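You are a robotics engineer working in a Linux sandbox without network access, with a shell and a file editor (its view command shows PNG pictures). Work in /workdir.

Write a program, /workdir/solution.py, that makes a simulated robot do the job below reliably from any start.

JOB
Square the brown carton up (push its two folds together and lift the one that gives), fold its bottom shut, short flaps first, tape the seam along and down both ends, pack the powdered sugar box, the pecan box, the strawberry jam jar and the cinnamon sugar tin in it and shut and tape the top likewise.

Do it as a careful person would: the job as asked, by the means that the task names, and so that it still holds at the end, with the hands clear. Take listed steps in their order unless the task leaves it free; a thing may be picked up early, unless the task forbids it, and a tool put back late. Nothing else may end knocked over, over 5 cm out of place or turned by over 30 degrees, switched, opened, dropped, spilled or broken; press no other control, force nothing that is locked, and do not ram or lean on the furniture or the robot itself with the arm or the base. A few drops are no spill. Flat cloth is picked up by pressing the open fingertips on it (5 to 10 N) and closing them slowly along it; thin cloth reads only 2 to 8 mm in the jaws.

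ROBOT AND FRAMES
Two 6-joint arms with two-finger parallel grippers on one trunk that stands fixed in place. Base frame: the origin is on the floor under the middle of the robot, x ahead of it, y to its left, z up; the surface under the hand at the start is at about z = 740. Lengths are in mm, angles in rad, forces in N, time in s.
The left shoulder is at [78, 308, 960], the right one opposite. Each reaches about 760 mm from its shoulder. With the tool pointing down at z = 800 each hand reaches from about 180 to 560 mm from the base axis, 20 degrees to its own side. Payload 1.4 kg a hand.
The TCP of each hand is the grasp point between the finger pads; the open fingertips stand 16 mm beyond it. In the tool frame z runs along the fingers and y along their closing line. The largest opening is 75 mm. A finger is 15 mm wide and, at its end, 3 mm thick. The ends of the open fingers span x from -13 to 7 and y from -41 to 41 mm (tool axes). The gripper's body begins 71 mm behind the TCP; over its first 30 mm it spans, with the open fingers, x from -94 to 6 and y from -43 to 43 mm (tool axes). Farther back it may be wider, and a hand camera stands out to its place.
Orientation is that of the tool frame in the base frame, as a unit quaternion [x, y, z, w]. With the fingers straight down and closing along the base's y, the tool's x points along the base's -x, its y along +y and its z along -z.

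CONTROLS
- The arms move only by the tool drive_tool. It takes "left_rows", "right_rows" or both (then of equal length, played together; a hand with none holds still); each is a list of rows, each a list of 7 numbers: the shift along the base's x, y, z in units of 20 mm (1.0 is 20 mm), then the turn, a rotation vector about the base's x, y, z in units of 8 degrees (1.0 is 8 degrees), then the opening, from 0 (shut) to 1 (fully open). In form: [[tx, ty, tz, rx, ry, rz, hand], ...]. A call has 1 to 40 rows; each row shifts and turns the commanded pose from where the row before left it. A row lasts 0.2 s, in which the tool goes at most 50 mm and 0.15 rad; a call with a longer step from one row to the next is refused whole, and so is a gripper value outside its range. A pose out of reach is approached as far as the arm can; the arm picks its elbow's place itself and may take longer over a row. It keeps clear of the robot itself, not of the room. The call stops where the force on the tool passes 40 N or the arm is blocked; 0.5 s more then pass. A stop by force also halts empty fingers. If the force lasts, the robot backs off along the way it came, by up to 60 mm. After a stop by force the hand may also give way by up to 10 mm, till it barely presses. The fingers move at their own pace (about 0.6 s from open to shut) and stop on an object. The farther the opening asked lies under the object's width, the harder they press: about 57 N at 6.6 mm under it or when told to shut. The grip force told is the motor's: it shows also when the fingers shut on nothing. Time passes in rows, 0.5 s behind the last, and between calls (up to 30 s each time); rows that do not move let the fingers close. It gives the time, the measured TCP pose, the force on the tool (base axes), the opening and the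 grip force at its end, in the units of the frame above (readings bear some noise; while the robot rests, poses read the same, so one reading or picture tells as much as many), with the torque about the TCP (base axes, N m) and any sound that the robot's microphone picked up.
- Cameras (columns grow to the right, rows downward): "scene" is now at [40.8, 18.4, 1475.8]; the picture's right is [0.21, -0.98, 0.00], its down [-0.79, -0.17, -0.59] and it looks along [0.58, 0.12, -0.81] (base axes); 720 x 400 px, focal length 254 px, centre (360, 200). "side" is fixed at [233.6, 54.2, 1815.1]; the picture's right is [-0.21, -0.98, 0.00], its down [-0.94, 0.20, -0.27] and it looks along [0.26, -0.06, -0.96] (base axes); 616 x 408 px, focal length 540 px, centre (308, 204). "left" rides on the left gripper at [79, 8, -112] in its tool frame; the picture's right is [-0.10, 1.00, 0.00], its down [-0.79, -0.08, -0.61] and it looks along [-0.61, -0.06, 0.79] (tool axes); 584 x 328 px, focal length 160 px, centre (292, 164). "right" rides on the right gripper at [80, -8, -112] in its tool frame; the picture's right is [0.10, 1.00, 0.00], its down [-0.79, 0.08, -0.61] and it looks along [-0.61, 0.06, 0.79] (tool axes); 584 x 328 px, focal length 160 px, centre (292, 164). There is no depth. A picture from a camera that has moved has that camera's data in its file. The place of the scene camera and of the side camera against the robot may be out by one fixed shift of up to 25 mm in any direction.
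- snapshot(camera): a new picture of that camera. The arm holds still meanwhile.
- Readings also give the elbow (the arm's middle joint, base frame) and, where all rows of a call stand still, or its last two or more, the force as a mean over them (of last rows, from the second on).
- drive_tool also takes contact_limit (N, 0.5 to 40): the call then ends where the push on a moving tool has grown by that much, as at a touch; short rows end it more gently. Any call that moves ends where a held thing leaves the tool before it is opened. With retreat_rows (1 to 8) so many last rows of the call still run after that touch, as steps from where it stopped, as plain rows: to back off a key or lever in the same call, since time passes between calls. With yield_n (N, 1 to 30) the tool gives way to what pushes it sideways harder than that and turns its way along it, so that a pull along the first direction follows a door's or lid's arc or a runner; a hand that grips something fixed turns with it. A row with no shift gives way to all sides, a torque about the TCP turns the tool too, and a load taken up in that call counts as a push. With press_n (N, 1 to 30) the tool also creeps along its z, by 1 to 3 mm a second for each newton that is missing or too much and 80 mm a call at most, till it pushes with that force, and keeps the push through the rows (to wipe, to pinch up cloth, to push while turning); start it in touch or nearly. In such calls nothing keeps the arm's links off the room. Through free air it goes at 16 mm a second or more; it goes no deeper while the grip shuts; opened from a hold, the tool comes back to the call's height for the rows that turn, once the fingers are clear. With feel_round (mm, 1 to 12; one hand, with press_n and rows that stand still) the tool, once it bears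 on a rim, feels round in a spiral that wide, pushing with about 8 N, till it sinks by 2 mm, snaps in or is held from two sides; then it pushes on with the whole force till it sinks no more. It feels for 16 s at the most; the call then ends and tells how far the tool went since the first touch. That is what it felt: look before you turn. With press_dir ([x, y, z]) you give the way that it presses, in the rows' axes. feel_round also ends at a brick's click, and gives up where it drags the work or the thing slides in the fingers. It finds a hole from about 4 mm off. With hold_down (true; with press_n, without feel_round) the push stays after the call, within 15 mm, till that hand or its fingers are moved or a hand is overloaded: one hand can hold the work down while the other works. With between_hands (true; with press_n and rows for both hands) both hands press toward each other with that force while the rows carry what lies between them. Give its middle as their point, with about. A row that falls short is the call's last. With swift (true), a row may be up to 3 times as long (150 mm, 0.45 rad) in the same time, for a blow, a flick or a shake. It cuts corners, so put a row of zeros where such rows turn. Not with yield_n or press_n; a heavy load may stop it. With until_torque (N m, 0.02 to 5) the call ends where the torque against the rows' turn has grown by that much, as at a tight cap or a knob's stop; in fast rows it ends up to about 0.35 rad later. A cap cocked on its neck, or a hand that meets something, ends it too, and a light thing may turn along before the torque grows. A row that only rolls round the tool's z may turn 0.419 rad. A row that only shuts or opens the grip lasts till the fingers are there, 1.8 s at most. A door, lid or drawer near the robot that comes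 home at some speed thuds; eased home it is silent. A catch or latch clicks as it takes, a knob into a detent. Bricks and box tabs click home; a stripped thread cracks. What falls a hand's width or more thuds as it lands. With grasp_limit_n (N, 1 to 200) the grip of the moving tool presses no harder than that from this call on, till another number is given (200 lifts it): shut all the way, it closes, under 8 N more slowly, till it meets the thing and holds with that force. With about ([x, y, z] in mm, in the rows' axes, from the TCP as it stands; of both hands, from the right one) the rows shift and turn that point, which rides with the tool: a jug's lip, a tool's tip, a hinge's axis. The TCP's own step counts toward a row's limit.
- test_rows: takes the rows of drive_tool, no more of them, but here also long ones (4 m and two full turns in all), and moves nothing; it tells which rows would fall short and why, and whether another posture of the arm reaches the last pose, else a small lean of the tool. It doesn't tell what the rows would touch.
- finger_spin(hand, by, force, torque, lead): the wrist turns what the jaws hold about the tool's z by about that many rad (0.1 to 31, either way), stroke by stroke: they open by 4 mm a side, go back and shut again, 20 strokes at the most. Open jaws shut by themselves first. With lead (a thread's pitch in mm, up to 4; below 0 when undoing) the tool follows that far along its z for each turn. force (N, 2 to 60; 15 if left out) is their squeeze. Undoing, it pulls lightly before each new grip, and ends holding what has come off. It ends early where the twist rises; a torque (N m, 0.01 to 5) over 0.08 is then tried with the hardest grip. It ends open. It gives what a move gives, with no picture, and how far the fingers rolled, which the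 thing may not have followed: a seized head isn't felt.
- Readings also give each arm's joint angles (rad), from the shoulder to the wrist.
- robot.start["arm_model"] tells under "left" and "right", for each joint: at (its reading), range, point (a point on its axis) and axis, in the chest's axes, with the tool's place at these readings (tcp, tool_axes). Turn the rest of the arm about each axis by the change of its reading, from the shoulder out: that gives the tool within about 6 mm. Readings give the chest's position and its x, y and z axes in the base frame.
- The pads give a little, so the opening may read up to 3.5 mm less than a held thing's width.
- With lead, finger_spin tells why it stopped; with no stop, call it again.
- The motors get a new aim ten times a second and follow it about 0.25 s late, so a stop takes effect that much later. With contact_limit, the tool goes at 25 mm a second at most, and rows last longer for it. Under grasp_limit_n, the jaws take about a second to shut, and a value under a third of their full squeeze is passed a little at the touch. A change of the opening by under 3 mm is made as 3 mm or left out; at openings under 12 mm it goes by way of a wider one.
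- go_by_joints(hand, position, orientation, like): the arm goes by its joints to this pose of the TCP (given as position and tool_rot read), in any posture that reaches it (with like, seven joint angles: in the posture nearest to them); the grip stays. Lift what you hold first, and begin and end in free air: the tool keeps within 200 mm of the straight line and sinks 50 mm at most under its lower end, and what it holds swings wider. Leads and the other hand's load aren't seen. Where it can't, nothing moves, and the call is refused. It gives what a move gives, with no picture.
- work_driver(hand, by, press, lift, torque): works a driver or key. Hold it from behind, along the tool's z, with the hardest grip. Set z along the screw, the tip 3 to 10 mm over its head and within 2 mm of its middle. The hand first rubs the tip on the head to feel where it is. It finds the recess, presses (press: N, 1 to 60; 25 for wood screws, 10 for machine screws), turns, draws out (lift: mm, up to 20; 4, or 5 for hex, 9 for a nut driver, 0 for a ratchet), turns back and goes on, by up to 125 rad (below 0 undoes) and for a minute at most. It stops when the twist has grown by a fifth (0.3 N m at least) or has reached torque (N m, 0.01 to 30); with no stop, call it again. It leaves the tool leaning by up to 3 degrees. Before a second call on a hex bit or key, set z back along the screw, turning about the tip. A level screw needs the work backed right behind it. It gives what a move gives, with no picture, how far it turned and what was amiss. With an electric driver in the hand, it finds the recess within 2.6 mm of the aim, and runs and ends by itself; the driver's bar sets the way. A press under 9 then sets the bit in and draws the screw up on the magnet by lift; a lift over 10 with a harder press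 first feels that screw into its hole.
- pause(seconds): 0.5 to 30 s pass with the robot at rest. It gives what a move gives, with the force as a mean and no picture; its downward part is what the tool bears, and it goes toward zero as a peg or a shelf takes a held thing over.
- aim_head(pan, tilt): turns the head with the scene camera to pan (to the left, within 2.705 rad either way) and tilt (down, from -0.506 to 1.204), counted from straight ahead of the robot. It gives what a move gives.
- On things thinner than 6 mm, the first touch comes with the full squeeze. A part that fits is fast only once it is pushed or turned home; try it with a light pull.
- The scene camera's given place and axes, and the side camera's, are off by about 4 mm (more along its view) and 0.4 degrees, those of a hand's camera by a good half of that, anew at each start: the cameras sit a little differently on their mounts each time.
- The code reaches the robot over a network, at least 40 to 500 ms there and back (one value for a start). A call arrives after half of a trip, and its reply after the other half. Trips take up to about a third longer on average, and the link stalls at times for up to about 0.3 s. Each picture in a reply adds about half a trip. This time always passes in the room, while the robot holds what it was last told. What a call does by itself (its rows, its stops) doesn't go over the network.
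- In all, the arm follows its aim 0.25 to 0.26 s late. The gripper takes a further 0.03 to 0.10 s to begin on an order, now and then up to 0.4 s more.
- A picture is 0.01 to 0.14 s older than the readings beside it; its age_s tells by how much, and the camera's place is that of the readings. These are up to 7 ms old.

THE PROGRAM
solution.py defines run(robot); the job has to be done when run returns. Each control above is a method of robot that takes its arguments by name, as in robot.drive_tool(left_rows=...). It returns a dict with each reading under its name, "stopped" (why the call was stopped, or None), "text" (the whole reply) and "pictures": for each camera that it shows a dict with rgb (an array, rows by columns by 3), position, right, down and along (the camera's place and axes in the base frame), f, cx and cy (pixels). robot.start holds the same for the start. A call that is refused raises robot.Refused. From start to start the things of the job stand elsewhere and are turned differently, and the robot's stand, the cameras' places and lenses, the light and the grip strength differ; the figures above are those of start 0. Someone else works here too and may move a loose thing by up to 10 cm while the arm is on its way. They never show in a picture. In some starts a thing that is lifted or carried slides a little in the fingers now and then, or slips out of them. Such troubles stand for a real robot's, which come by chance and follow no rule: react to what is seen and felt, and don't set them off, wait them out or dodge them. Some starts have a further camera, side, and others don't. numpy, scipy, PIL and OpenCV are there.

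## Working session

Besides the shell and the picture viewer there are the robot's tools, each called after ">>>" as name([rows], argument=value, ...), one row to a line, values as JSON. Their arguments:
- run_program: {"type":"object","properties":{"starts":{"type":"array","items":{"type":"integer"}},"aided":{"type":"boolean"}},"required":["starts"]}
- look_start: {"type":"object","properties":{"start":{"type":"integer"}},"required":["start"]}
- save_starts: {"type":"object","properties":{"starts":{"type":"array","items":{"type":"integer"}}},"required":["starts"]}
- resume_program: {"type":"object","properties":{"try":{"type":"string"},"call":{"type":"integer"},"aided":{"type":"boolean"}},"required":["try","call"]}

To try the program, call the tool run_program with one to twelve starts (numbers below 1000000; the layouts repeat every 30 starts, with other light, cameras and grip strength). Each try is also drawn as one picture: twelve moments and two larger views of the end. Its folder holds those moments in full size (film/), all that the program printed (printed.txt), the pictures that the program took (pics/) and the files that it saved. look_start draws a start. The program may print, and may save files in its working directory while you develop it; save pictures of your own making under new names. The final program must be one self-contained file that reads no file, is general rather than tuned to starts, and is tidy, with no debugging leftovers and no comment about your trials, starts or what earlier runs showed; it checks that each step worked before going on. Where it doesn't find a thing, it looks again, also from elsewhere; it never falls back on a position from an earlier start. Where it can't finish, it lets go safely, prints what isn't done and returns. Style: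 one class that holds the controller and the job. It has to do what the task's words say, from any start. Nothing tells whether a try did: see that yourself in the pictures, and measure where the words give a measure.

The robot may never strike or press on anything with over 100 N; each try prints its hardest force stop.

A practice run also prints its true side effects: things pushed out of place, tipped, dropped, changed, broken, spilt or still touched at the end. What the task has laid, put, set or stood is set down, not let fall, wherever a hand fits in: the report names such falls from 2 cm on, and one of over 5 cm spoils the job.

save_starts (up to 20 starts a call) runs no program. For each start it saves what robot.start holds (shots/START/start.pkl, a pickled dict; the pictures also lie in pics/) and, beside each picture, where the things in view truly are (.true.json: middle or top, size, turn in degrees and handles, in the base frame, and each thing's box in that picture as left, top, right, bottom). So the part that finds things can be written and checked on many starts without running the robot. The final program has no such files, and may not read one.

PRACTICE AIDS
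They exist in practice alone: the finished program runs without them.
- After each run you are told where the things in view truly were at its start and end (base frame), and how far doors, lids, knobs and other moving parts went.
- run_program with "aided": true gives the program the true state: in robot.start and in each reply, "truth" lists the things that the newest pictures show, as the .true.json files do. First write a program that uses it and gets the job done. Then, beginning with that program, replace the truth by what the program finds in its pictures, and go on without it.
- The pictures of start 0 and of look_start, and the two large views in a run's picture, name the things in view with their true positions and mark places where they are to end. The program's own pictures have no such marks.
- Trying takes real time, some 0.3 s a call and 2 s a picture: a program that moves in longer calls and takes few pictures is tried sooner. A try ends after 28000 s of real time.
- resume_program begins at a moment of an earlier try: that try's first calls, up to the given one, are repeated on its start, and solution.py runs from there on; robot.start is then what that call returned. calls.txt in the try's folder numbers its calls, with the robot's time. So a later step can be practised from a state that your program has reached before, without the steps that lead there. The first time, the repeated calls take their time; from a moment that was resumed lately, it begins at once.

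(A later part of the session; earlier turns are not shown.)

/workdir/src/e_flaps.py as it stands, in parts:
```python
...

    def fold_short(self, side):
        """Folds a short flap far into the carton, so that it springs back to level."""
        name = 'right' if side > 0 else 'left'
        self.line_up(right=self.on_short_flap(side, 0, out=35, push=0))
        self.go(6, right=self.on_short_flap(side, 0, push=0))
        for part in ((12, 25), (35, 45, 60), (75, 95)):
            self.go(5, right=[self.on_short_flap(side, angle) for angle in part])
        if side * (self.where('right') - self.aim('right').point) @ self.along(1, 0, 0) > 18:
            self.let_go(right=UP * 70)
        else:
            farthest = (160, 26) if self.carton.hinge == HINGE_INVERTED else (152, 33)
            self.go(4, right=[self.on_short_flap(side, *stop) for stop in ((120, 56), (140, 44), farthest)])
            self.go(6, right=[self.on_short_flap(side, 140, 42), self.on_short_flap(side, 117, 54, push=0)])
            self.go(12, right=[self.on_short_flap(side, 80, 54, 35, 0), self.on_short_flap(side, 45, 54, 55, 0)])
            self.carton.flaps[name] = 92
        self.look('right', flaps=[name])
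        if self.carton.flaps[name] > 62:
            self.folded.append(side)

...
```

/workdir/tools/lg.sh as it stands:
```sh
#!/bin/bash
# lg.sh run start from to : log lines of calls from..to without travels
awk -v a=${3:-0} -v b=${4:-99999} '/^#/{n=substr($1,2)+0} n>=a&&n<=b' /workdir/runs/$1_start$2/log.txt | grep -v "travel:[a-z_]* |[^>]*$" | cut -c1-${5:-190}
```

```bash
cd /workdir; grep -n "fold_short:1[13]" runs/09[234]_start*/log.txt | sed 's/runs\///; s/\/log.txt:[0-9]*//; s/fold_short//; s/ e(.*) w[0-9]* / /' | awk '{$3="";$4="";$5="";$6="";$7=""; print}' | cut -c1-90 | paste - - | cut -c1-170 | head -50; ls runs/089_start0; grep -n "lT\|rT" runs/089_start0/log.txt | head -30 | cut -c1-170
```

```text
092_start30:#107 :13      -61 th 87 lB=123	092_start30:#122 :13      -56 th 87 lB=83 rB=123
092_start30:#269 :13      -59 th 88 bB=90 fB=90 lB=90 rB=90	092_start33:#104 :13      -61 th 87 up[-4,-100,0] lB=125
092_start33:#118 :13      -55 th 87 up[8,-100,0] lB=84 rB=129	092_start46:#126 :13      -62 th 87 lB=123
092_start46:#143 :13      -56 th 87 up[5,-100,0] lB=84 rB=125	092_start46:#307 :13      -59 th 89 bB=53 fB=90 lB=90 rB=90 bT=5 fT=-5
092_start46:#371 :13      -59 th 89 bB=52 fB=90 lB=90 rB=90	092_start51:#113 :13      -60 th 87 lB=125
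092_start51:#128 :13      -54 th 87 lB=83 rB=120	092_start56:#135 :13      -60 th 87 lB=118
092_start56:#152 :13      -52 th 87 up[3,-100,0] lB=83 rB=118	093_start32:#80 :13      -63 th 87 up[-4,-100,0] lB=127
093_start32:#94 :13      -58 th 87 lB=86 rB=123	093_start38:#186 :13      -64 th 87 lB=118
093_start38:#202 :13      -57 th 87 lB=84 rB=117	093_start44:#123 :13      -62 th 87 lB=122
093_start44:#140 :13      -54 th 87 up[4,-100,0] lB=84 rB=122	093_start47:#120 :13      -62 th 87 lB=120
093_start47:#134 :13      -56 th 87 lB=83 rB=122	094_start41:#200 :11      -61 th 87 up[16,-99,-1] lB=113 bT=6 fT=-4
094_start41:#202 :13      -60 th 87 lB=62	094_start41:#214 :11      -60 th 87 lB=154
094_start41:#216 :13      -62 th 87 lB=99	094_start41:#228 :11      -58 th 87 lB=82 rB=150
094_start41:#230 :13      -57 th 87 lB=82 rB=100	094_start62:#116 :11      -60 th 87 lB=160
094_start62:#118 :13      -62 th 87 lB=99	094_start62:#129 :11      -59 th 87 up[-4,-100,0] lB=86 rB=157
094_start62:#131 :13      -55 th 87 lB=86 rB=93	094_start62:#600 :11      -61 th 93 lT=146
094_start62:#602 :13      -61 th 93 lT=77	094_start62:#615 :11      -62 th 93 lT=77 rT=148
094_start62:#617 :13      -62 th 93 lT=77 rT=78	094_start69:#204 :11      -63 th 87 lB=158
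094_start69:#206 :13      -65 th 87 lB=98	094_start69:#221 :11      -61 th 87 lB=85 rB=159
094_start69:#223 :13      -59 th 88 up[57,-82,0] lB=85 rB=136	094_start77:#139 :11      -60 th 87 lB=158
094_start77:#141 :13      -61 th 87 lB=99	094_start77:#153 :11      -57 th 87 lB=84 rB=156
094_start77:#155 :13      -56 th 87 lB=84 rB=96	
calls.txt
film
film.png
log.txt
marks.json
pics
printed.txt
shots.pkl
solution.py
state558.pkl
state593.pkl
state746.pkl
4:#514 fold_short:9 r(88,-33,165) e[1 -3 3] F[-2 0 -4] w74 | c 443,-214,58 yaw -62 th 93 bB=90 fB=90 lB=90 lT=22
5:#515 fold_short:9 r(50,-35,128) e[-6 -5 -11] F[-3 0 -2] w74 | c 442,-214,58 yaw -62 th 93 bB=90 fB=90 lB=90 lT=70
6:#516 fold_short:9 r(51,-37,102) e[5 -7 -6] F[-1 0 0] w74 | c 442,-214,58 yaw -62 th 93 bB=90 fB=90 lB=90 rB=90 lT=100
7:#517 fold_short:14 r(71,-36,61) e[-1 -6 0] F[0 1 0] w33 | c 442,-214,58 yaw -62 th 93 bB=90 fB=90 lB=90 rB=90 lT=148
8:#518 fold_short:15 r(47,-34,83) e[-3 -4 -4] F[0 0 2] w54 | c 443,-214,58 yaw -62 th 93 bB=90 fB=90 lB=90 rB=90 lT=120
9:#519 fold_short:16 r(65,-31,201) e[-1 -1 -3] F[-1 0 2] w54 | c 441,-213,58 yaw -62 th 93 bB=90 fB=90 lB=90 lT=78
10:#521 travel:fold_short | c 441,-213,58 yaw -62 th 93 bB=90 fB=90 lB=90 lT=78
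11:#525 fold_short:7 r(48,-33,123) e[-1 -3 -1] F[0 0 2] w75 | c 441,-213,58 yaw -63 th 93 bB=90 fB=90 lB=90 lT=80
12:#526 fold_short:9 r(39,-37,110) e[-10 -7 -14] F[-1 0 1] w75 | c 440,-213,58 yaw -62 th 93 bB=90 fB=90 lB=90 lT=91
13:#527 fold_short:9 r(39,-38,110) e[-10 -8 -15] F[-1 0 1] w75 | c 440,-213,58 yaw -62 th 93 bB=90 fB=90 lB=90 lT=91
14:#528 fold_short:9 r(41,-39,96) e[-5 -9 -12] F[0 0 4] w75 | c 440,-213,58 yaw -62 th 93 bB=90 fB=90 lB=90 rB=90 lT=103
15:#529 fold_short:14 r(70,-37,59) e[-2 -7 -2] F[0 1 1] w33 | c 440,-212,58 yaw -63 th 93 bB=90 fB=90 lB=90 rB=90 lT=149
16:#530 fold_short:15 r(47,-34,84) e[-4 -4 -2] F[0 0 2] w54 | c 441,-211,58 yaw -63 th 93 bB=90 fB=90 lB=90 rB=90 lT=118
17:#531 fold_short:16 r(65,-32,201) e[-2 -2 -3] F[-1 0 2] w54 | c 440,-211,58 yaw -63 th 93 bB=90 fB=90 lB=90 lT=82
18:#533 travel:fold_short | c 439,-211,57 yaw -63 th 93 bB=90 fB=90 rB=90 lT=82
19:#538 fold_short:7 r(-120,-33,170) e[-1 -3 2] F[0 1 0] w74 | c 439,-211,57 yaw -63 th 93 bB=90 fB=90 rB=90 lT=82
20:#539 fold_short:9 r(-92,-33,166) e[-4 -2 3] F[2 0 -6] w74 | c 439,-211,58 yaw -63 th 93 bB=90 fB=90 rB=90 lT=82 rT=20
21:#540 fold_short:9 r(-56,-33,128) e[1 -3 -11] F[3 -1 -2] w74 | c 440,-211,58 yaw -63 th 93 bB=90 fB=90 rB=90 lT=82 rT=71
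22:#541 fold_short:9 r(-55,-32,102) e[-9 -2 -5] F[2 -1 0] w75 | c 440,-212,58 yaw -63 th 93 bB=90 fB=90 lB=90 rB=90 lT=82 rT=103
23:#542 fold_short:14 r(-71,-31,66) e[2 -1 4] F[0 0 -1] w34 | c 440,-212,58 yaw -63 th 93 bB=90 fB=90 lB=90 rB=90 lT=82 rT=144
24:#543 fold_short:15 r(-49,-30,85) e[2 0 -2] F[0 0 1] w54 | c 440,-212,58 yaw -63 th 93 bB=90 fB=90 lB=90 rB=90 lT=82 rT=118
25:#544 fold_short:16 r(-67,-32,202) e[0 -2 -3] F[0 -1 2] w54 | c 439,-213,58 yaw -63 th 93 bB=90 fB=90 rB=90 lT=82 rT=77
26:#546 travel:fold_short | c 439,-213,58 yaw -63 th 93 bB=90 fB=90 rB=90 lT=82 rT=77
27:#551 fold_short:7 r(-50,-32,123) e[-1 -2 -2] F[0 -1 3] w75 | c 439,-213,58 yaw -63 th 93 bB=90 fB=90 rB=90 lT=82 rT=81
28:#552 fold_short:9 r(-46,-36,112) e[3 -6 -12] F[1 -1 0] w75 | c 439,-213,58 yaw -63 th 93 bB=90 fB=90 lB=90 rB=90 lT=82 rT=91
29:#553 fold_short:9 r(-46,-36,112) e[3 -6 -13] F[1 -1 1] w75 | c 439,-213,58 yaw -63 th 93 bB=90 fB=90 lB=90 rB=90 lT=82 rT=92
30:#554 fold_short:9 r(-49,-36,98) e[-4 -6 -9] F[0 -1 3] w75 | c 439,-213,58 yaw -63 th 93 bB=90 fB=90 lB=90 rB=90 lT=82 rT=105
31:#555 fold_short:14 r(-71,-34,63) e[2 -3 2] F[0 0 -1] w36 | c 439,-214,58 yaw -64 th 93 bB=90 fB=90 lB=90 rB=90 lT=82 rT=144
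32:#556 fold_short:15 r(-49,-31,85) e[2 -1 -2] F[0 0 1] w54 | c 439,-214,58 yaw -64 th 93 bB=90 fB=90 lB=90 rB=90 lT=82 rT=119
33:#557 fold_short:16 r(-66,-32,202) e[0 -2 -2] F[0 -1 2] w54 | c 439,-215,58 yaw -64 th 93 bB=90 fB=90 rB=90 lT=82 rT=82
```

```bash
cd /workdir; grep -n "roll_long:7" runs/09[234]_start*/log.txt | sed 's/runs\///; s/\/log.txt:[0-9]*//' | cut -c1-170
```

```text
092_start30:#134 roll_long:7 l(-88,23,197) e(0,-1,1) F(2,1,-5) w3 | c 432,-229,126 yaw -56 th 87 bB=74 lB=88 rB=89
092_start30:#149 roll_long:7 l(-88,-25,196) e(0,-1,0) F(-1,0,-4) w3 | c 435,-226,126 yaw -57 th 88 bB=90 fB=73 lB=90 rB=90
092_start33:#156 roll_long:7 l(-89,22,195) e(-1,-2,-2) F(2,1,-5) w3 | c 439,-224,126 yaw -59 th 89 bB=73 lB=88 rB=89
092_start33:#172 roll_long:7 l(-89,-22,196) e(-1,2,-1) F(1,0,-3) w3 | c 440,-221,126 yaw -59 th 89 bB=90 fB=72 lB=90 rB=90
092_start46:#155 roll_long:7 l(-89,28,196) e(-1,4,0) F(1,0,-5) w3 | c 427,-232,126 yaw -56 th 87 bB=73 lB=88 rB=89
092_start46:#172 roll_long:7 l(-90,-25,195) e(-2,-1,-1) F(2,0,-4) w2 | c 430,-228,127 yaw -56 th 88 bB=90 fB=73 lB=90 rB=90
092_start46:#403 roll_long:7 l(-87,20,196) e(1,-4,0) F(12,4,-7) w3 | c 438,-223,128 yaw -61 th 89 bB=73 fB=52 lB=88 rB=89
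092_start46:#418 roll_long:7 l(-87,-27,198) e(1,-3,2) F(-1,1,-2) w3 | c 438,-220,127 yaw -60 th 89 bB=90 fB=74 lB=90 rB=90
092_start51:#159 roll_long:7 l(-86,24,196) e(2,0,0) F(-2,-1,-4) w3 | c 440,-224,126 yaw -60 th 87 bB=73 lB=88 rB=90
092_start51:#174 roll_long:7 l(-88,-26,194) e(0,-2,-2) F(0,0,-4) w3 | c 439,-218,126 yaw -60 th 88 bB=90 fB=73 lB=90 rB=90
092_start51:#257 roll_long:7 l(-87,25,195) e(1,2,-1) F(-4,-1,-3) w3 | c 438,-225,126 yaw -61 th 88 bB=73 fB=53 lB=88 rB=89
092_start51:#275 roll_long:7 l(-89,-21,197) e(-1,3,1) F(2,-1,-4) w3 | c 432,-216,126 yaw -59 th 87 bB=90 fB=74 lB=90 rB=90 bT=3
092_start56:#185 roll_long:7 l(-84,24,193) e(4,1,-3) F(-4,-1,-4) w3 | c 434,-228,126 yaw -59 th 87 bB=73 lB=88 rB=89
092_start56:#202 roll_long:7 l(-84,-26,190) e(4,-2,-6) F(-7,1,-3) w2 | c 434,-227,126 yaw -58 th 88 bB=90 fB=73 lB=90 rB=90
093_start32:#107 roll_long:7 l(-89,22,194) e(-1,-2,-2) F(1,1,-5) w3 | c 430,-238,127 yaw -58 th 87 bB=74 lB=88 rB=89
093_start32:#121 roll_long:7 l(-89,-21,192) e(-1,3,-4) F(0,-1,-3) w2 | c 429,-232,126 yaw -56 th 88 bB=90 fB=73 lB=90 rB=90
093_start38:#215 roll_long:7 l(-87,24,196) e(1,0,0) F(-1,0,-5) w3 | c 424,-229,126 yaw -60 th 87 bB=73 lB=88 rB=89
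093_start38:#232 roll_long:7 l(-88,-25,193) e(0,-1,-4) F(-1,0,-4) w2 | c 426,-223,126 yaw -61 th 89 bB=90 fB=74 lB=90 rB=90 bT=3
093_start44:#170 roll_long:7 l(-87,22,193) e(1,-2,-3) F(-2,0,-4) w2 | c 435,-226,126 yaw -62 th 89 bB=73 lB=88 rB=89
093_start44:#186 roll_long:7 l(-90,-23,192) e(-2,1,-4) F(2,0,-4) w2 | c 437,-222,126 yaw -61 th 90 bB=90 fB=73 lB=90 rB=90
093_start47:#147 roll_long:7 l(-89,21,195) e(-1,-3,-1) F(2,1,-5) w3 | c 427,-235,126 yaw -57 th 87 bB=73 lB=88 rB=89
093_start47:#163 roll_long:7 l(-91,-24,192) e(-3,0,-4) F(2,0,-4) w3 | c 430,-233,126 yaw -57 th 89 bB=90 fB=73 lB=90 rB=90 bT=3
094_start41:#241 roll_long:7 l(-86,23,197) e(2,-1,1) F(-1,0,-4) w3 | c 423,-215,126 yaw -57 th 87 bB=73 lB=88 rB=89
094_start41:#257 roll_long:7 l(-88,-26,197) e(0,-2,1) F(0,0,-4) w2 | c 425,-214,126 yaw -57 th 88 bB=90 fB=73 lB=90 rB=90
094_start62:#158 roll_long:7 l(-88,26,197) e(0,2,0) F(-1,0,-4) w3 | c 426,-230,126 yaw -61 th 87 bB=73 lB=88 rB=89
094_start62:#173 roll_long:7 l(-90,-26,194) e(-2,-2,-3) F(1,0,-4) w2 | c 428,-227,126 yaw -60 th 87 bB=90 fB=73 lB=90 rB=90
094_start62:#628 roll_long:7 l(-75,-1,203) e(13,-25,76) F(-1,4,-9) w9 r(-72,-38,212) e(-3,-8,7) F(-1,3,-3) w54 | c 441,-263,105 yaw -59 th 98 up[-25,86,45] bT=18 lT=79 rT
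094_start62:#682 roll_long:7 l(-70,-2,186) e(18,-26,59) F(-5,3,-11) w3 r(151,-181,248) e(0,2,-2) F(0,-1,2) w75 | c 498,-239,103 yaw -71 th 90 up[-15,38,91] bT=13 lT=77 rT
094_start77:#168 roll_long:7 l(-90,27,200) e(-2,3,3) F(2,0,-5) w3 | c 442,-238,127 yaw -56 th 87 bB=74 lB=88 rB=89
094_start77:#187 roll_long:7 l(-89,-29,197) e(-1,-5,1) F(0,1,-4) w3 | c 440,-226,126 yaw -56 th 88 bB=90 fB=73 lB=90 rB=90
```

```bash
cd /workdir; tools/lg.sh 094 77 269 616 170 | grep -v "roll_seam\|roll_end\|take_gun\|set_gun" | grep -v "^#[0-9]* let_go" | cut -c1-165 | head -120
```

```text
== tape the bottom 1 (call 269)
  #278 look s55 l71 r64 l(-136,-45,158)d(-2,-4,0) r(139,0,151)d(5,0,-1) err(3,-1,0,-1) 
#280 bring_to_spot:8 l(-107,-45,156) e(-3,-3,-2) F(5,0,-2) w0 r(115,5,154) e(11,5,4) F(-2,0,-3) w0 | c 436,-247,127 yaw -54 th 88 
#281 bring_to_spot:9 l(-106,-42,157) e(-2,0,-1) F(8,1,-2) w0 r(112,4,155) e(8,4,4) F(-5,0,-3) w0 | c 437,-247,127 yaw -54 th 88 
#282 bring_to_spot:10 l(-128,-27,157) e(-2,-8,-1) F(5,1,-1) w0 r(94,8,157) e(9,4,6) F(-5,1,-4) w0 | c 434,-226,128 yaw -58 th 88 
  #284 look s58 err(3,-1,0,-2) 
  #288 look s59 r81 r(206,57,158)d(4,2,-5) err(2,-1,0,-1) 
   tape scene {} ....########
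   tape scene {'end': -1} ...
   tape right {'end': 1} ###
  #297 look s58 l69 r61 l(-44,111,166)d(-2,4,3) r(2,-108,150)d(1,-5,-2) err(3,-1,0,-1) 
#299 bring_to_spot:8 l(-43,85,154) e(-1,11,-4) F(0,-2,0) w0 r(3,-77,153) e(3,-3,2) F(0,2,-2) w0 | c 444,-221,126 yaw -57 th 88 
#300 bring_to_spot:9 l(-42,82,155) e(0,8,-3) F(1,-5,-1) w0 r(3,-75,154) e(3,-1,4) F(-1,6,-2) w0 | c 444,-222,127 yaw -57 th 88 
#301 bring_to_spot:10 l(-82,-39,155) e(-2,-2,-3) F(5,1,-1) w0 r(67,-2,156) e(-3,1,5) F(-4,0,-2) w0 | c 432,-219,128 yaw -140 th 88 
  #303 look s57 err(-1,-3,-1,1) 
  #311 look s57 l69 r65 l(-142,-41,161)d(-7,0,2) r(138,-1,150)d(4,2,0) err(1,3,-1,0) 
#313 bring_to_spot:8 l(-115,-42,155) e(-11,0,-4) F(2,0,0) w0 r(110,1,153) e(6,1,2) F(-4,0,-6) w0 | c 436,-217,126 yaw -140 th 88 
#314 bring_to_spot:9 l(-112,-41,156) e(-8,1,-2) F(5,1,0) w0 r(108,1,154) e(4,1,3) F(-7,0,-5) w0 | c 437,-217,127 yaw -140 th 88 
#315 bring_to_spot:10 l(28,-109,155) e(3,-2,-3) F(-1,4,-1) w0 r(14,105,155) e(-2,0,4) F(0,-4,-3) w0 | c 432,-221,128 yaw -51 th 88 
  #317 look s58 err(2,-1,0,-2) 
  #325 look s57 l70 r64 l(-136,-50,155)d(-3,-6,-5) r(135,0,148)d(4,0,1) err(2,-1,0,-1) 
#327 bring_to_spot:8 l(-107,-46,154) e(-3,-4,-4) F(5,0,-2) w0 r(115,4,155) e(11,4,4) F(-1,0,-3) w0 | c 435,-224,127 yaw -49 th 88 
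#328 bring_to_spot:9 l(-106,-43,155) e(-2,-1,-3) F(7,1,-2) w0 r(112,3,154) e(8,3,4) F(-5,0,-2) w0 | c 435,-224,127 yaw -49 th 88 
#329 bring_to_spot:10 l(-111,-35,155) e(-3,-10,-4) F(3,2,0) w0 r(113,-9,157) e(8,6,6) F(-5,0,-2) w0 | c 434,-225,128 yaw -55 th 88 
  #331 look s58 err(2,-1,0,-2) 
  #334 find r tape  0.77 (-3,-6,0,1)
  #337 find r tape  0.65 (-3,-3,1,1)
  #342 hold (-1,-2,0) (1,-2,-2)
  #348 look s55 l74 r(149,-3,-14)d(3,-4,1) l(-143,-2,161)d(-1,0,2) R(143,-3,-13) err(2,-1,0,-2) 
  #351 look s57 r(122,-1,-11)d(0,-1,0) R(118,0,-12) err(3,-1,0,-1) 
  #354 look s55 r(113,-2,-12)d(2,-1,2) R(114,1,-15) err(2,0,0,-1) 
  #356 look s55 r(115,-1,-25)d(0,1,0) R(115,2,-28) err(3,-1,0,-1) 
  #360 hold (-1,-2,-1) (1,-2,-2)
  #365 look s57 r(92,3,41)d(-2,3,-1) R(85,4,40) err(3,-1,0,-1) 
   tape scene {} #
  #368 look s56 r(84,-1,9)d(1,1,2) R(77,-3,9) err(3,-1,0,-2) 
  #370 look s56 r(20,-3,10)d(-1,-2,-1) R(14,-2,10) err(3,-1,0,-2) 
  #373 look s56 R(119,9,64) err(2,-1,0,-2) 
   tape scene {} #.
  #374 hold (-1,-1,-1) (1,-2,-2)
  #379 look s58 r(88,-2,38)d(1,-1,0) R(85,-1,38) err(3,-1,0,-1) 
   tape scene {} .
  #381 look s57 r(89,-1,9)d(0,0,0) R(82,0,11) err(3,-1,0,-1) 
  #383 look s55 r(61,0,10)d(0,-1,-1) R(56,0,10) err(3,-1,0,-2) 
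  #386 look s55 R(118,6,63) err(2,-1,0,-2) 
   tape scene {} #.
  #387 hold (0,-1,-1) (0,-2,-1)
  #392 look s56 r(94,3,36)d(0,2,1) R(89,2,34) err(3,-1,0,-1) 
   tape scene {} .
  #394 look s56 r(95,1,10)d(0,1,0) R(91,3,9) err(3,-1,0,-1) 
  #396 look s54 r(64,-3,10)d(0,-2,0) R(59,-2,11) err(3,-1,0,-2) 
  #399 look s54 R(119,7,64) err(3,-1,-1,-2) 
   tape scene {} ##
== tape the bottom 2 (call 407)
  #416 look s53 l71 r65 l(-137,-41,155)d(-2,-1,-2) r(138,-1,150)d(5,-1,1) err(2,-1,0,-1) 
#418 bring_to_spot:8 l(-107,-44,155) e(-3,-2,-3) F(5,0,-3) w0 r(117,1,153) e(13,1,3) F(-2,1,-3) w0 | c 447,-238,126 yaw -51 th 88 
#419 bring_to_spot:9 l(-107,-43,156) e(-2,-1,-2) F(8,0,-2) w0 r(114,0,154) e(10,0,4) F(-5,0,-3) w0 | c 447,-238,127 yaw -51 th 88 
#420 bring_to_spot:10 l(-128,-36,156) e(-2,-10,-3) F(1,2,1) w0 r(96,-12,158) e(10,4,8) F(-5,1,-5) w0 | c 434,-227,129 yaw -56 th 88 up[-3,-100,0] 
  #422 look s54 err(3,-1,0,-2) 
  #426 look s56 r78 r(204,57,157)d(3,2,-4) err(2,-1,0,-1) 
   tape scene {} ..##########
   tape scene {'end': -1} ###
   tape right {'end': 1} ###
  #435 look s55 l65 r61 l(-42,106,156)d(0,3,0) r(0,-107,152)d(1,-4,0) err(3,-1,0,-1) 
#437 bring_to_spot:8 l(-42,81,153) e(0,8,-5) F(0,-1,0) w0 r(4,-78,154) e(4,-4,3) F(0,3,-4) w0 | c 443,-222,126 yaw -55 th 88 
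#438 bring_to_spot:9 l(-42,80,153) e(0,6,-5) F(1,-5,-1) w0 r(4,-74,157) e(5,0,6) F(-1,7,-5) w0 | c 445,-222,128 yaw -54 th 88 
#439 bring_to_spot:10 l(-85,-36,153) e(-2,0,-5) F(5,1,-1) w0 r(67,-6,156) e(-2,0,6) F(-4,0,-3) w0 | c 433,-219,128 yaw -142 th 88 
  #441 look s55 err(0,-3,-1,1) 
  #450 look s56 l70 r69 l(-141,-42,160)d(-7,0,2) r(137,0,151)d(4,1,0) err(0,4,-1,0) 
#452 bring_to_spot:8 l(-116,-41,154) e(-12,1,-4) F(2,0,-1) w0 r(110,2,153) e(6,2,2) F(-4,0,-5) w0 | c 438,-217,126 yaw -142 th 88 
#453 bring_to_spot:9 l(-112,-41,155) e(-8,1,-3) F(5,1,-1) w0 r(109,2,154) e(5,2,3) F(-7,-1,-5) w0 | c 438,-217,127 yaw -141 th 88 
#454 bring_to_spot:10 l(30,-110,154) e(2,-2,-4) F(0,6,-2) w0 r(15,104,156) e(-1,0,6) F(0,-4,-3) w0 | c 431,-223,128 yaw -53 th 88 
  #456 look s58 err(3,-1,0,-2) 
  #464 look s56 l71 r64 l(-134,-49,160)d(-2,-6,-3) r(138,1,149)d(5,0,-1) err(3,-1,0,0) 
#466 bring_to_spot:8 l(-106,-44,155) e(-2,-2,-3) F(4,0,-2) w0 r(117,2,155) e(13,2,4) F(-2,1,-4) w0 | c 435,-226,126 yaw -51 th 88 
#467 bring_to_spot:9 l(-106,-43,156) e(-2,-1,-2) F(7,1,-2) w0 r(114,1,154) e(10,1,4) F(-6,0,-3) w0 | c 435,-226,127 yaw -51 th 88 
#468 bring_to_spot:10 l(-109,-37,157) e(-1,-12,-2) F(2,2,0) w0 r(114,-6,157) e(11,6,6) F(-5,0,-3) w0 | c 433,-226,128 yaw -54 th 88 
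  #470 look s55 err(3,-1,0,-2) 
  #478 look s52 l69 r63 l(-133,-44,158)d(-1,-2,-1) r(139,0,152)d(4,0,-1) err(3,0,0,-1) 
#480 bring_to_spot:8 l(-107,-45,155) e(-3,-3,-4) F(4,0,-2) w0 r(117,1,154) e(13,1,3) F(-2,1,-2) w0 | c 438,-228,126 yaw -53 th 88 
#481 bring_to_spot:9 l(-106,-42,155) e(-2,0,-4) F(7,1,-2) w0 r(115,1,154) e(11,1,3) F(-6,0,-2) w0 | c 438,-228,127 yaw -53 th 88 
#482 bring_to_spot:10 l(-112,-43,155) e(-1,-12,-3) F(0,3,1) w0 r(111,-2,160) e(10,9,9) F(-5,-1,-2) w0 | c 435,-226,129 yaw -54 th 88 up[3,-100,0] 
  #484 look s56 err(2,-1,0,-2) 
  #492 look s53 l65 r65 l(-133,-42,160)d(0,0,0) r(136,-2,150)d(4,-1,0) err(2,-1,0,-1) 
#494 bring_to_spot:8 l(-105,-44,155) e(-1,-2,-4) F(1,0,-1) w0 r(119,2,154) e(15,2,4) F(-2,1,-2) w0 | c 441,-230,126 yaw -52 th 88 
#495 bring_to_spot:9 l(-104,-42,156) e(0,0,-3) F(3,1,0) w0 r(117,1,154) e(13,2,3) F(-6,0,-2) w0 | c 441,-230,127 yaw -52 th 88 
#496 bring_to_spot:10 l(-113,-41,156) e(-1,-10,-2) F(-1,2,1) w0 r(109,-4,160) e(10,8,10) F(-5,-1,-2) w0 | c 436,-226,130 yaw -54 th 88 up[3,-100,0] 
  #498 look s56 err(3,-1,0,-2) 
!! TROUBLE the carton does not come to the work spot
== find the carton again 0 (call 502)
  #503 look s61 err(3,-1,0,-2) n=84/90 f=90/90
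  #504 find r tape  0.70 
== tape the bottom 3 (call 504)
  #513 look s53 l67 r64 l(-130,-46,165)d(-2,-4,-1) r(138,1,150)d(5,-1,-2) err(3,-1,0,-1) 
#515 bring_to_spot:8 l(-107,-44,155) e(-3,-2,-4) F(4,0,-2) w0 r(117,5,155) e(13,5,5) F(-2,0,-4) w0 | c 441,-227,127 yaw -52 th 88 
#516 bring_to_spot:9 l(-106,-41,155) e(-2,1,-3) F(7,1,-2) w0 r(114,3,155) e(10,3,4) F(-6,0,-3) w0 | c 441,-227,127 yaw -52 th 88 
#517 bring_to_spot:10 l(-113,-41,157) e(0,-10,-2) F(-1,2,1) w0 r(108,-4,160) e(10,8,9) F(-5,0,-4) w0 | c 435,-226,129 yaw -55 th 88 
  #519 look s55 err(3,-1,0,-2) 
  #527 look s54 l69 r66 l(-134,-40,157)d(0,2,0) r(138,-1,151)d(5,1,0) err(2,-1,0,-1) 
#529 bring_to_spot:8 l(-107,-44,154) e(-3,-2,-4) F(4,0,-2) w0 r(119,3,156) e(15,4,5) F(-2,1,-3) w0 | c 440,-226,126 yaw -53 th 88 
#530 bring_to_spot:9 l(-106,-41,154) e(-2,1,-4) F(6,1,-1) w0 r(115,3,155) e(11,3,4) F(-5,0,-2) w0 | c 440,-226,127 yaw -53 th 88 
#531 bring_to_spot:10 l(-112,-40,156) e(-1,-9,-3) F(2,2,0) w0 r(112,-5,161) e(11,7,10) F(-5,0,-3) w0 | c 436,-226,129 yaw -55 th 88 up[3,-100,0] 
  #533 look s57 err(3,-1,0,-2) 
  #537 look s60 r78 r(202,58,158)d(2,2,-3) err(2,-1,0,-1) 
   tape scene {} ...#########
   tape scene {'end': -1} ###
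   tape right {'end': 1} ###
  #546 look s55 l65 r61 l(-46,106,156)d(-1,2,-1) r(-2,-110,151)d(-1,-4,0) err(3,-1,0,-1) 
#548 bring_to_spot:8 l(-43,82,153) e(-1,8,-5) F(0,-1,0) w0 r(3,-77,155) e(3,-3,5) F(0,3,-4) w0 | c 445,-221,126 yaw -54 th 88 
#549 bring_to_spot:9 l(-43,80,154) e(-1,6,-5) F(1,-5,-1) w0 r(3,-75,156) e(3,-1,6) F(-1,6,-3) w0 | c 445,-221,127 yaw -53 th 88 
#550 bring_to_spot:10 l(-84,-37,153) e(-1,-1,-6) F(4,1,-1) w0 r(68,-6,157) e(-1,1,7) F(-4,0,-4) w0 | c 434,-219,128 yaw -141 th 88 
  #552 look s55 err(0,-4,-1,1) 
  #560 look s57 l70 r70 l(-139,-41,157)d(-4,0,0) r(137,-2,151)d(2,-1,1) err(0,4,-1,0) 
#562 bring_to_spot:8 l(-113,-41,153) e(-9,1,-6) F(1,0,-1) w0 r(109,0,153) e(5,0,2) F(-2,0,-2) w0 | c 439,-218,126 yaw -141 th 88 
#563 bring_to_spot:9 l(-111,-41,153) e(-7,1,-5) F(5,1,-1) w0 r(108,0,154) e(4,0,3) F(-6,0,-2) w0 | c 439,-218,127 yaw -141 th 88 
#564 bring_to_spot:10 l(31,-111,153) e(4,-1,-6) F(-1,0,1) w0 r(15,103,157) e(-1,1,7) F(-1,-4,-4) w0 | c 432,-223,129 yaw -52 th 88 
  #566 look s55 err(3,-1,0,-2) 
  #574 look s53 l68 r64 l(-133,-46,164)d(-1,-4,-2) r(137,1,156)d(3,2,2) err(3,-1,-1,-1) 
#576 bring_to_spot:8 l(-106,-46,155) e(-2,-4,-4) F(2,0,-1) w0 r(116,5,155) e(12,5,4) F(-2,1,-4) w0 | c 437,-228,127 yaw -50 th 88 
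#577 bring_to_spot:9 l(-105,-44,155) e(-1,-2,-3) F(5,1,-1) w0 r(113,4,157) e(9,4,7) F(-5,0,-3) w0 | c 436,-228,128 yaw -50 th 88 
```

```bash
cd /workdir; cat tools/pn.py | head -30; tools/lg.sh 094 77 590 810 170 | grep -v "^#[0-9]* let_go" | cut -c1-175 | grep -v "take_ends\|leave_ends\|turn_over" | head -110
```

```text
#!/usr/bin/env python3
"""pn.py cols scale x0,y0,x1,y1|- run_start#n ... : sheet of the pictures taken at these call numbers"""
import sys,pickle,glob,cv2,numpy as np
def files(run):
    d='/workdir/runs/'+run.replace('_','_start',1)
    S=pickle.load(open(d+'/shots.pkl','rb')); F=sorted((f for f in glob.glob(d+'/pics/*.png') if not f.split('/')[-1].startswith('000')),key=lambda f:int(f.split('/')[-1].split('_')[0]))
    return S,F[-len(S):]
if __name__=='__main__':
    cols,sc=int(sys.argv[1]),float(sys.argv[2]); ims=[]
    for a in sys.argv[4:]:
        if '#' in a: run,a=a.split('#'); S,F=files(run)
        cam=a.lstrip('0123456789'); n=int(a[:len(a)-len(cam)])
        k=min((k for k in range(len(S)) if S[k]['cam'].startswith(cam)),key=lambda k:abs(S[k]['n']-n)); im=cv2.imread(F[k])
        if sys.argv[3]!='-' and S[k]['cam']=='scene': x0,y0,x1,y1=map(int,sys.argv[3].split(',')); im=cv2.resize(im[y0:y1,x0:x1],None,fx=sc,fy=sc,interpolation=cv2.INTER_CUBIC)
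        else: f=sc if sys.argv[3]=='-' else .8; im=cv2.resize(im,None,fx=f,fy=f,interpolation=cv2.INTER_AREA)
        cv2.putText(im,f"{run}#{S[k]['n']}",(3,14),0,.5,(0,255,255),2); ims.append(im)
    h=max(i.shape[0] for i in ims); w=max(i.shape[1] for i in ims); o=np.zeros((h*-(-len(ims)//cols),w*cols,3),np.uint8)
    for k,i in enumerate(ims): o[k//cols*h:k//cols*h+i.shape[0],k%cols*w:k%cols*w+i.shape[1]]=i
    cv2.imwrite('/workdir/view/a.png',o)
#590 bring_to_spot:9 l(-106,-42,154) e(-2,0,-5) F(6,1,-1) w0 r(114,3,155) e(10,3,4) F(-5,0,-2) w0 | c 440,-228,127 yaw -51 th 88 
#591 bring_to_spot:10 l(-115,-40,154) e(-2,-12,-4) F(1,2,1) w0 r(109,-5,160) e(10,8,9) F(-5,0,-3) w0 | c 434,-226,129 yaw -54 th 88 up[-3,-100,0] 
  #593 look s54 err(3,-1,0,-2) 
  #601 look s51 l69 r65 l(-132,-43,165)d(0,0,0) r(134,-2,151)d(3,-1,0) err(2,-1,0,-1) 
#603 bring_to_spot:8 l(-106,-45,155) e(-2,-3,-4) F(2,0,-1) w0 r(118,3,155) e(14,3,5) F(-2,1,-3) w0 | c 441,-228,126 yaw -53 th 88 
#604 bring_to_spot:9 l(-106,-43,155) e(-2,-1,-3) F(5,1,-1) w0 r(116,2,155) e(12,2,4) F(-6,0,-2) w0 | c 441,-228,127 yaw -53 th 88 
#605 bring_to_spot:10 l(-113,-42,156) e(-2,-11,-3) F(1,2,1) w0 r(111,-5,161) e(11,8,10) F(-5,-1,-2) w0 | c 435,-226,129 yaw -55 th 88 up[-3,-100,0] 
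  #607 look s57 err(3,-1,0,-2) 
!! TROUBLE the carton does not come to the work spot
== find the carton again 1 (call 611)
  #612 look s61 err(3,-1,0,-2) n=84/89 f=90/90
  #613 find r tape  0.69 
== tape the bottom 4 (call 613)
  #616 look s59 r75 r(203,59,163)d(3,1,-3) err(3,-1,0,-2) 
   tape scene {} ############
   tape scene {'end': -1} ###
   tape right {'end': 1} ###
== turn the carton over 0 (call 616)
  #626 look s59 l65 r62 l(-133,-22,80)d(-2,2,-2) r(132,-22,86)d(2,1,0) err(3,-1,0,-1) 
  #639 look s66 err(3,-2,0,-1) 
== pack the things 0 (call 639)
  #649 look s64 l63 r55 l(-131,-1,75)d(-1,-2,-5) r(128,2,75)d(3,2,-2) err(4,-1,0,1) 
#653 centre_open:6 l(-105,0,69) e(-1,0,-10) F(4,0,0) w0 r(107,3,84) e(3,3,5) F(-5,-1,0) w74 | c 440,-222,59 yaw -61 th 92 
  #658 look s62 err(3,0,0,0) 
   chosen powdered sugar box (605,163,744) left (382,-18,740) of 4
#661 pick:5 l(-257,331,87) e(8,3,-2) F(-1,0,-2) w72 sugar(-265,320,22) h4,36 | c 440,-222,58 yaw -62 th 92 
  #665 find l powde 0.60 (-7,6,-1,-4)
#666 pick:5 l(-272,317,45) e(1,1,-6) F(-1,-1,2) w72 sugar(-265,320,22) h4,36 | c 440,-222,58 yaw -62 th 92 
  #669 find l powde 0.56 (-7,5,-1,-5)
#670 pick:10 l(-270,319,28) e(2,3,-1) F(-1,-1,2) w72 sugar(-265,320,22) h4,36 | c 440,-222,58 yaw -62 th 92 
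#674 pick:12 l(-275,313,25) e(-3,-3,-4) F(0,0,2) w49 sugar(-266,322,22) h4,36 | c 440,-222,58 yaw -62 th 92 
#675 pick:17 l(-273,316,86) e(0,0,-3) F(-1,-1,4) w49 sugar(-264,325,83) h64,38 | c 440,-222,58 yaw -62 th 92 
#677 relay:4 l(-206,44,36) e(4,-1,-3) F(-1,0,2) w49 sugar(-197,46,31) h13,37 | c 440,-222,59 yaw -62 th 92 
#680 relay:6 l(-207,45,23) e(2,0,1) F(-1,0,-1) w49 sugar(-198,47,19) h0,37 | c 440,-222,59 yaw -62 th 92 
#681 relay:9 l(-211,45,17) e(-1,-1,-5) F(-1,0,2) w72 sugar(-198,47,18) h0,36 | c 440,-222,59 yaw -62 th 92 
#682 relay:10 l(-211,46,79) e(-1,1,-6) F(-1,0,2) w72 sugar(-198,47,18) h0,36 | c 440,-222,59 yaw -62 th 92 
== pack the things 1 (call 683)
   chosen powdered sugar box (391,-28,740) right None of 4
#686 pick:5 r(-200,49,86) e(-3,0,1) F(1,0,-2) w72 sugar(-198,47,18) h0,36 | c 439,-222,59 yaw -62 th 92 
  #690 find r powde 0.85 (0,-1,-1,0)
#691 pick:5 r(-198,47,52) e(-2,1,5) F(0,0,-1) w72 sugar(-198,47,18) h0,36 | c 440,-222,59 yaw -62 th 92 
  #695 find r powde 0.83 (-1,-2,-1,0)
#696 pick:10 r(-196,44,26) e(1,0,1) F(0,0,0) w72 sugar(-198,47,18) h0,36 | c 440,-222,59 yaw -62 th 92 
#697 pick:12 r(-196,46,26) e(0,1,1) F(0,0,1) w49 sugar(-197,48,18) h0,36 | c 440,-222,59 yaw -62 th 92 
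#698 pick:17 r(-195,48,92) e(1,3,7) F(0,0,-3) w49 sugar(-198,50,82) h64,36 | c 440,-222,59 yaw -62 th 92 
#700 stow:3 r(-45,1,195) e(2,1,5) F(-1,1,-2) w49 sugar(-47,5,183) h162,43 | c 440,-222,59 yaw -62 th 92 
  #704 look s59 r56 r(-51,2,190)d(-3,2,1) err(4,0,-1,-1) 
#706 stow:6 r(-47,36,90) e(0,0,5) F(0,1,-1) w49 sugar(-48,38,76) h51,50 | c 442,-221,59 yaw -61 th 92 
#707 stow:7 r(-47,37,61) e(0,1,6) F(0,1,-1) w49 sugar(-48,39,49) h24,50 | c 442,-222,59 yaw -61 th 92 
#708 stow:8 r(-47,37,50) e(0,1,7) F(0,1,-1) w49 sugar(-48,39,38) h13,50 | c 442,-222,59 yaw -61 th 92 
#709 stow:13 r(-45,33,48) e(2,1,5) F(0,1,-1) w61 sugar(-49,44,26) h7,37 | c 448,-221,59 yaw -58 th 92 
#710 stow:14 r(-48,2,221) e(-1,2,6) F(1,1,0) w61 sugar(-49,44,26) h7,37 | c 448,-221,59 yaw -58 th 92 
  #711 find r powde 0.71 (4,-2,-1,0)
== pack the things 2 (call 711)
   chosen pecan box (560,74,744) left (368,-18,740) of 3
#715 pick:5 l(-209,240,77) e(1,-4,-8) F(-3,-2,7) w69 pecan(-212,240,20) h4,32 | c 448,-221,59 yaw -58 th 92 
  #719 find l pecan 0.41 (-5,6,0,-3)
#720 pick:5 l(-219,237,39) e(1,-1,-8) F(-1,-1,2) w69 pecan(-212,240,20) h4,32 | c 448,-221,59 yaw -58 th 92 
  #722 find l pecan 0.39 (-6,5,0,-4)
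#723 pick:10 l(-215,239,25) e(4,2,0) F(0,0,0) w69 pecan(-212,240,20) h4,32 | c 448,-221,59 yaw -58 th 92 
#725 pick:12 l(-219,237,26) e(0,0,1) F(0,0,-1) w47 pecan(-215,243,20) h4,32 | c 448,-221,59 yaw -58 th 92 
#726 pick:17 l(-220,240,81) e(-1,2,-4) F(0,0,0) w47 pecan(-215,243,75) h59,32 | c 448,-221,59 yaw -58 th 92 
#728 relay:4 l(-214,31,33) e(3,1,-2) F(-1,0,3) w46 pecan(-211,37,21) h3,37 | c 448,-221,59 yaw -58 th 92 
#732 relay:6 l(-211,30,26) e(6,0,8) F(1,0,-5) w46 pecan(-207,36,16) h0,33 | c 448,-221,59 yaw -58 th 92 
#733 relay:9 l(-220,27,11) e(-3,-4,-7) F(-1,0,2) w70 pecan(-206,37,16) h0,32 | c 448,-221,59 yaw -58 th 92 
#734 relay:10 l(-217,29,77) e(0,-1,-4) F(-1,0,3) w70 pecan(-206,37,16) h0,32 | c 448,-221,59 yaw -58 th 92 
== pack the things 3 (call 735)
   chosen pecan box (381,-25,740) right None of 3
#738 pick:5 r(-207,38,81) e(-2,0,0) F(1,0,-2) w70 pecan(-206,37,16) h0,32 | c 448,-221,59 yaw -58 th 92 
  #742 find r pecan 0.76 (-2,0,-1,-1)
#743 pick:5 r(-207,38,49) e(0,3,6) F(0,0,-1) w70 pecan(-206,37,16) h0,32 | c 448,-221,59 yaw -58 th 92 
  #745 find r pecan 0.71 (-3,3,-1,-1)
#746 pick:10 r(-210,36,24) e(0,0,3) F(0,0,0) w70 pecan(-206,37,16) h0,32 | c 448,-221,59 yaw -58 th 92 
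#748 pick:12 r(-210,34,19) e(0,-1,-2) F(0,0,1) w47 pecan(-206,37,16) h0,32 | c 448,-221,59 yaw -58 th 92 
#749 pick:17 r(-210,37,89) e(0,1,8) F(1,0,-4) w47 pecan(-208,39,83) h67,32 | c 448,-221,59 yaw -58 th 92 
#751 stow:3 r(49,2,197) e(2,2,7) F(0,0,0) w47 pecan(48,5,194) h175,38 | c 448,-221,59 yaw -58 th 92 
  #755 look s61 r53 r(49,-8,189)d(5,2,-1) err(2,-1,0,-1) 
  #761 look s61 r47 r(46,-4,188)d(0,0,0) err(3,-1,0,-1) 
#762 stow:6 r(47,37,90) e(0,1,5) F(0,0,0) w47 pecan(38,39,88) h66,45 | c 448,-221,59 yaw -58 th 92 
#763 stow:7 r(47,39,62) e(0,3,7) F(0,0,-1) w47 pecan(38,39,61) h39,45 | c 449,-220,59 yaw -58 th 92 
#764 stow:8 r(47,40,52) e(0,4,9) F(1,0,-1) w47 pecan(39,41,51) h28,45 | c 449,-219,59 yaw -59 th 92 
#765 stow:13 r(47,34,49) e(0,1,6) F(1,1,-1) w59 pecan(40,45,24) h7,33 | c 451,-215,59 yaw -61 th 92 
#766 stow:14 r(45,1,221) e(-2,1,6) F(2,1,-2) w59 pecan(40,45,24) h7,33 | c 451,-215,59 yaw -61 th 92 
  #767 find r pecan 0.64 (8,-8,1,1)
== pack the things 4 (call 767)
   chosen strawberry jam jar (688,116,744) left (382,-18,740) of 2
#771 pick:5 l(-148,386,96) e(7,-3,-1) F(-1,0,0) w70 jar(-164,381,26) h4,44 | c 451,-215,59 yaw -61 th 92 
  #774 find l straw 0.43 (-16,9,0,1)
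#775 pick:5 l(-172,378,52) e(2,-1,-7) F(-1,-1,1) w70 jar(-164,381,26) h4,44 | c 451,-215,59 yaw -61 th 92 
  #779 find l straw 0.61 (-28,10,0,-1)
#780 pick:10 l(-178,371,36) e(2,1,-1) F(-1,-1,1) w70 jar(-164,381,26) h4,44 | c 451,-215,59 yaw -61 th 92 
#784 pick:12 l(-175,369,39) e(5,0,2) F(-1,-1,1) w42 jar(-165,383,26) h4,44 | c 451,-215,59 yaw -61 th 92 
!! TROUBLE the fingers have missed the strawberry jam jar
#785 withdraw:10 l(-173,370,41) e(2,1,1) F(-1,-1,1) w62 jar(-165,382,26) h4,44 | c 451,-215,59 yaw -61 th 92 
== find the carton again 2 (call 787)
  #788 look s65 err(3,0,0,-1) n=3/0 f=0/0
  #789 find r tape  0.47 (-4,-9,2,1)
== pack the things 5 (call 789)
   chosen strawberry jam jar (688,118,744) left (382,-18,740) of 2
#792 pick:5 l(-168,376,93) e(4,0,-4) F(0,0,0) w72 jar(-180,367,26) h4,44 | c 451,-215,59 yaw -61 th 92 
  #796 find l straw 0.46 (-59,-62,0,4)
!! TROUBLE the strawberry jam jar has been moved
== find the carton again 3 (call 798)
  #799 look s64 err(3,0,0,-1) n=4/0 f=0/0
  #800 find r tape  0.49 (0,-16,-2,0)
== pack the things 6 (call 800)
   chosen strawberry jam jar (689,117,744) left (382,-18,740) of 2
#803 pick:5 l(-165,375,95) e(5,-2,-2) F(-1,0,0) w72 jar(-180,368,26) h4,44 | c 451,-215,59 yaw -61 th 92 
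  #807 find l straw 0.47 (-60,-64,0,3)
!! TROUBLE the strawberry jam jar has been moved
```

```bash
cd /workdir; python3 tools/pn.py 2 3 260,110,460,260 094_77#287s 094_77#425s 094_77#536s 094_77#612s 2>&1 | tail -3
```

```text
(no output)
```

View /workdir/view/a.png

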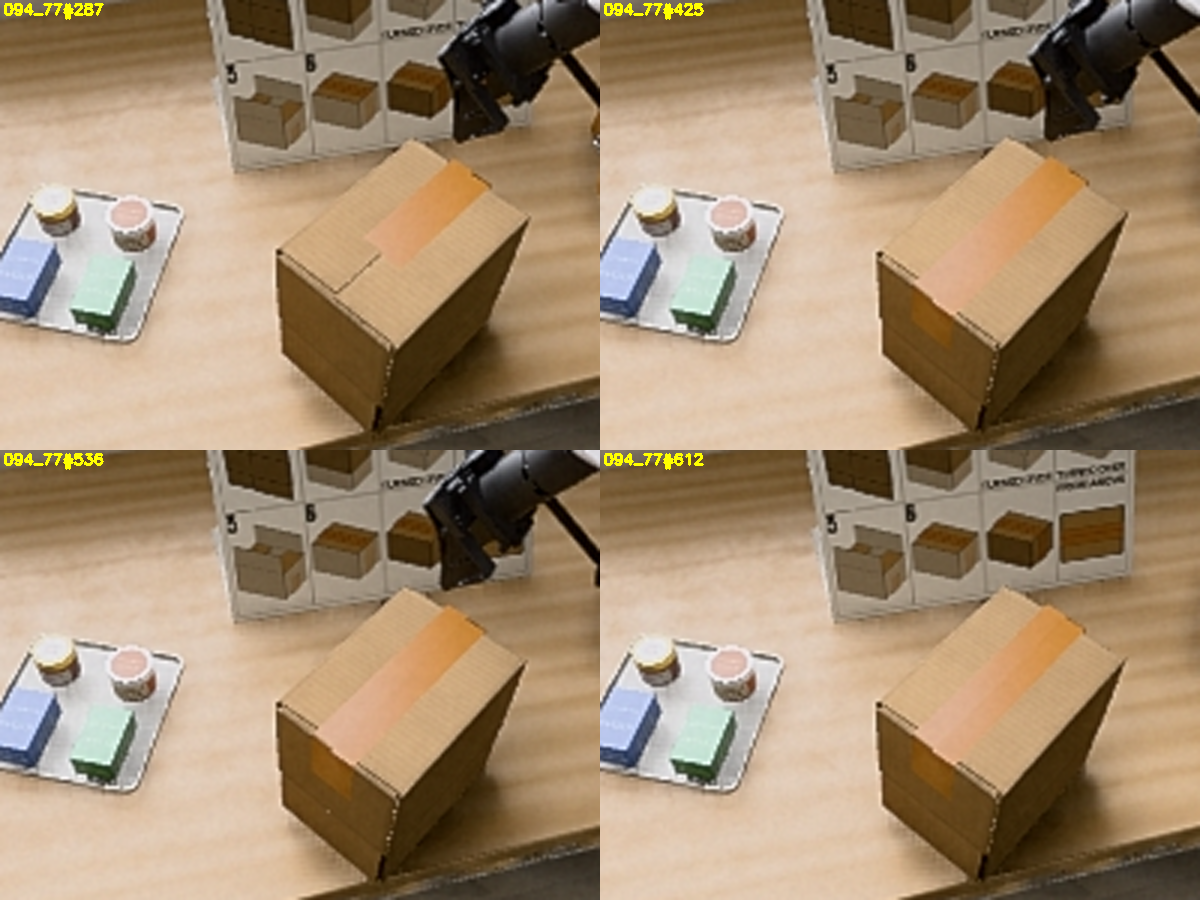

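```bash
cd /workdir; cat dev/rep.py; cat dev/u6.py; cat tools/sub.py; ls dev
```

```text
"""replay of pictures from runs >= 092: Rep(run).at(k) restores the program's state before picture k"""
import sys,glob,json,pickle,time
sys.path.insert(0,'/workdir/tools'); from pn import files
exec(''.join(open(f).read() for f in sorted(glob.glob('/workdir/src/*.py'))))
exec(open('/workdir/dev/aid.py').read().split('class Dev')[0])
def I(v): return '(' + ','.join(str(int(round(x))) for x in v) + ')'
class Rep(Packer):
    def __init__(s,run):
        s.S,s.F=files(run)
        class R: start=s.S[0]['reply']; Refused=KeyError
        super().__init__(R); s.run=run
    def index(s,n,cam='s'): return min((k for k in range(len(s.S)) if s.S[k]['cam'].startswith(cam)),key=lambda k:abs(s.S[k]['n']-n))
    def goto(s,k):
        s.k=k; s.__dict__.update(pickle.loads(s.S[k]['state'])); s.reply=s.S[k]['reply']; s.sh=s.S[k]; return s
    def call(s,control,**kw):
        k=next(k for k in range(s.k,len(s.S)) if s.S[k]['cam']==kw['camera']); sh=s.S[k]
        return {'pictures':{sh['cam']:{**sh['pic'],'rgb':cv2.imread(s.F[k])[...,::-1]}}}
    def true(s):
        t=true_carton(s.sh['truth'],88); return t and as_record(t,s.carton)
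    def err(s,c=None):
        c=c or s.carton; r=s.true(); return vec(*(rot_z(c.yaw).T@(c.foot-r.foot))[:2],wrap(c.yaw-r.yaw,180),c.shear-r.shear)
    def draw(s,view,plates,im=None,col=(0,255,0),sc=2):
        if im is None: im=cv2.resize(np.uint8(np.clip(np.exp(view.light)-DARK,0,255))[...,::-1],None,fx=sc,fy=sc)
        for p in s.contours(view,plates).pixels: cv2.circle(im,tuple(np.int32((p+.5)*sc)),1,col,-1)
        return im
exec(open('/workdir/dev/rep.py').read())
ims=[]
for a in sys.argv[1:]:
    run,n=a.split('#'); P=Rep(run); P.goto(P.index(int(n),'r')); v=P.picture('right'); g=P.gun; t=P.sh['truth'].get('red tape gun')
    im=P.draw(v,P.thing_plates(g,g.foot,g.yaw),col=(255,0,0),sc=1.2)
    print(a,'prior',I(g.foot),round(g.yaw),'true',t and (I(t['centre']),round(t['yaw'])),'offs',np.round(P.arm['right'].offset,1).tolist(),I(P.arm['right'].bias),I(P.scene_error))
    if t: P.draw(v,P.thing_plates(g,vec(*t['centre'][:2],740),t['yaw']),im,(255,255,255),1.2)
    P.find(v,g,g.foot,130); P.draw(v,P.thing_plates(g,g.foot,g.yaw),im,(0,255,0),1.2); ims.append(im[:300]); print('   ',I(g.foot),round(g.yaw),round(P.seen.score,2))
cv2.imwrite('view/a.png',np.vstack([np.hstack(ims[k:k+2]) for k in range(0,len(ims),2)]))
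def sub(p,*pairs):
    p='/workdir/'+(p if '/' in p else 'src/'+p); s=open(p).read()
    for a,b in pairs:
        if isinstance(a,tuple):
            assert s.count(a[0])==1,(p,a,s.count(a[0])); i=s.index(a[0]); j=s.index(a[1],i+1) if a[1] else len(s); s=s[:i]+b+s[j:]
        else:
            assert s.count(a)==1,(p,a,s.count(a)); s=s.replace(a,b)
    open(p,'w').write(s)
aid.py
an1.py
an10.py
an11.py
an12.py
an2.py
an3.py
an4.py
an5.py
an6.py
an7.py
an8.py
an9.py
dry.py
ds.py
e0.py
e1.py
e10.py
e11.py
e12.py
e13.py
e14.py
e15.py
e16.py
e17.py
e18.py
e19.py
e2.py
e20.py
e21.py
e22.py
e23.py
e24.py
e25.py
e26.py
e27.py
e28.py
e29.py
e3.py
e30.py
e4.py
e5.py
e6.py
e7.py
e8.py
e9.py
edges.py
fl.py
flip.py
geo.py
gun.py
guns.json
hid.pkl
lay.py
lays.py
lib0.py
lib1.py
off.py
rep.py
s1.py
s10.py
s2.py
s3.py
s4.py
s5.py
s6.py
s7.py
s8.py
s9.py
see0.py
t1.py
t10.py
t11.py
t12.py
t13.py
t14.py
t15.py
t16.py
t2.py
t3.py
t4.py
t5.py
t6.py
t7.py
t8.py
t9.py
tru.py
u1.py
u2.py
u3.py
u4.py
u5.py
u6.py
vis0.py
x1.py
x2.py
x3.py
x4.py
x5.py
x6.py
x7.py
```

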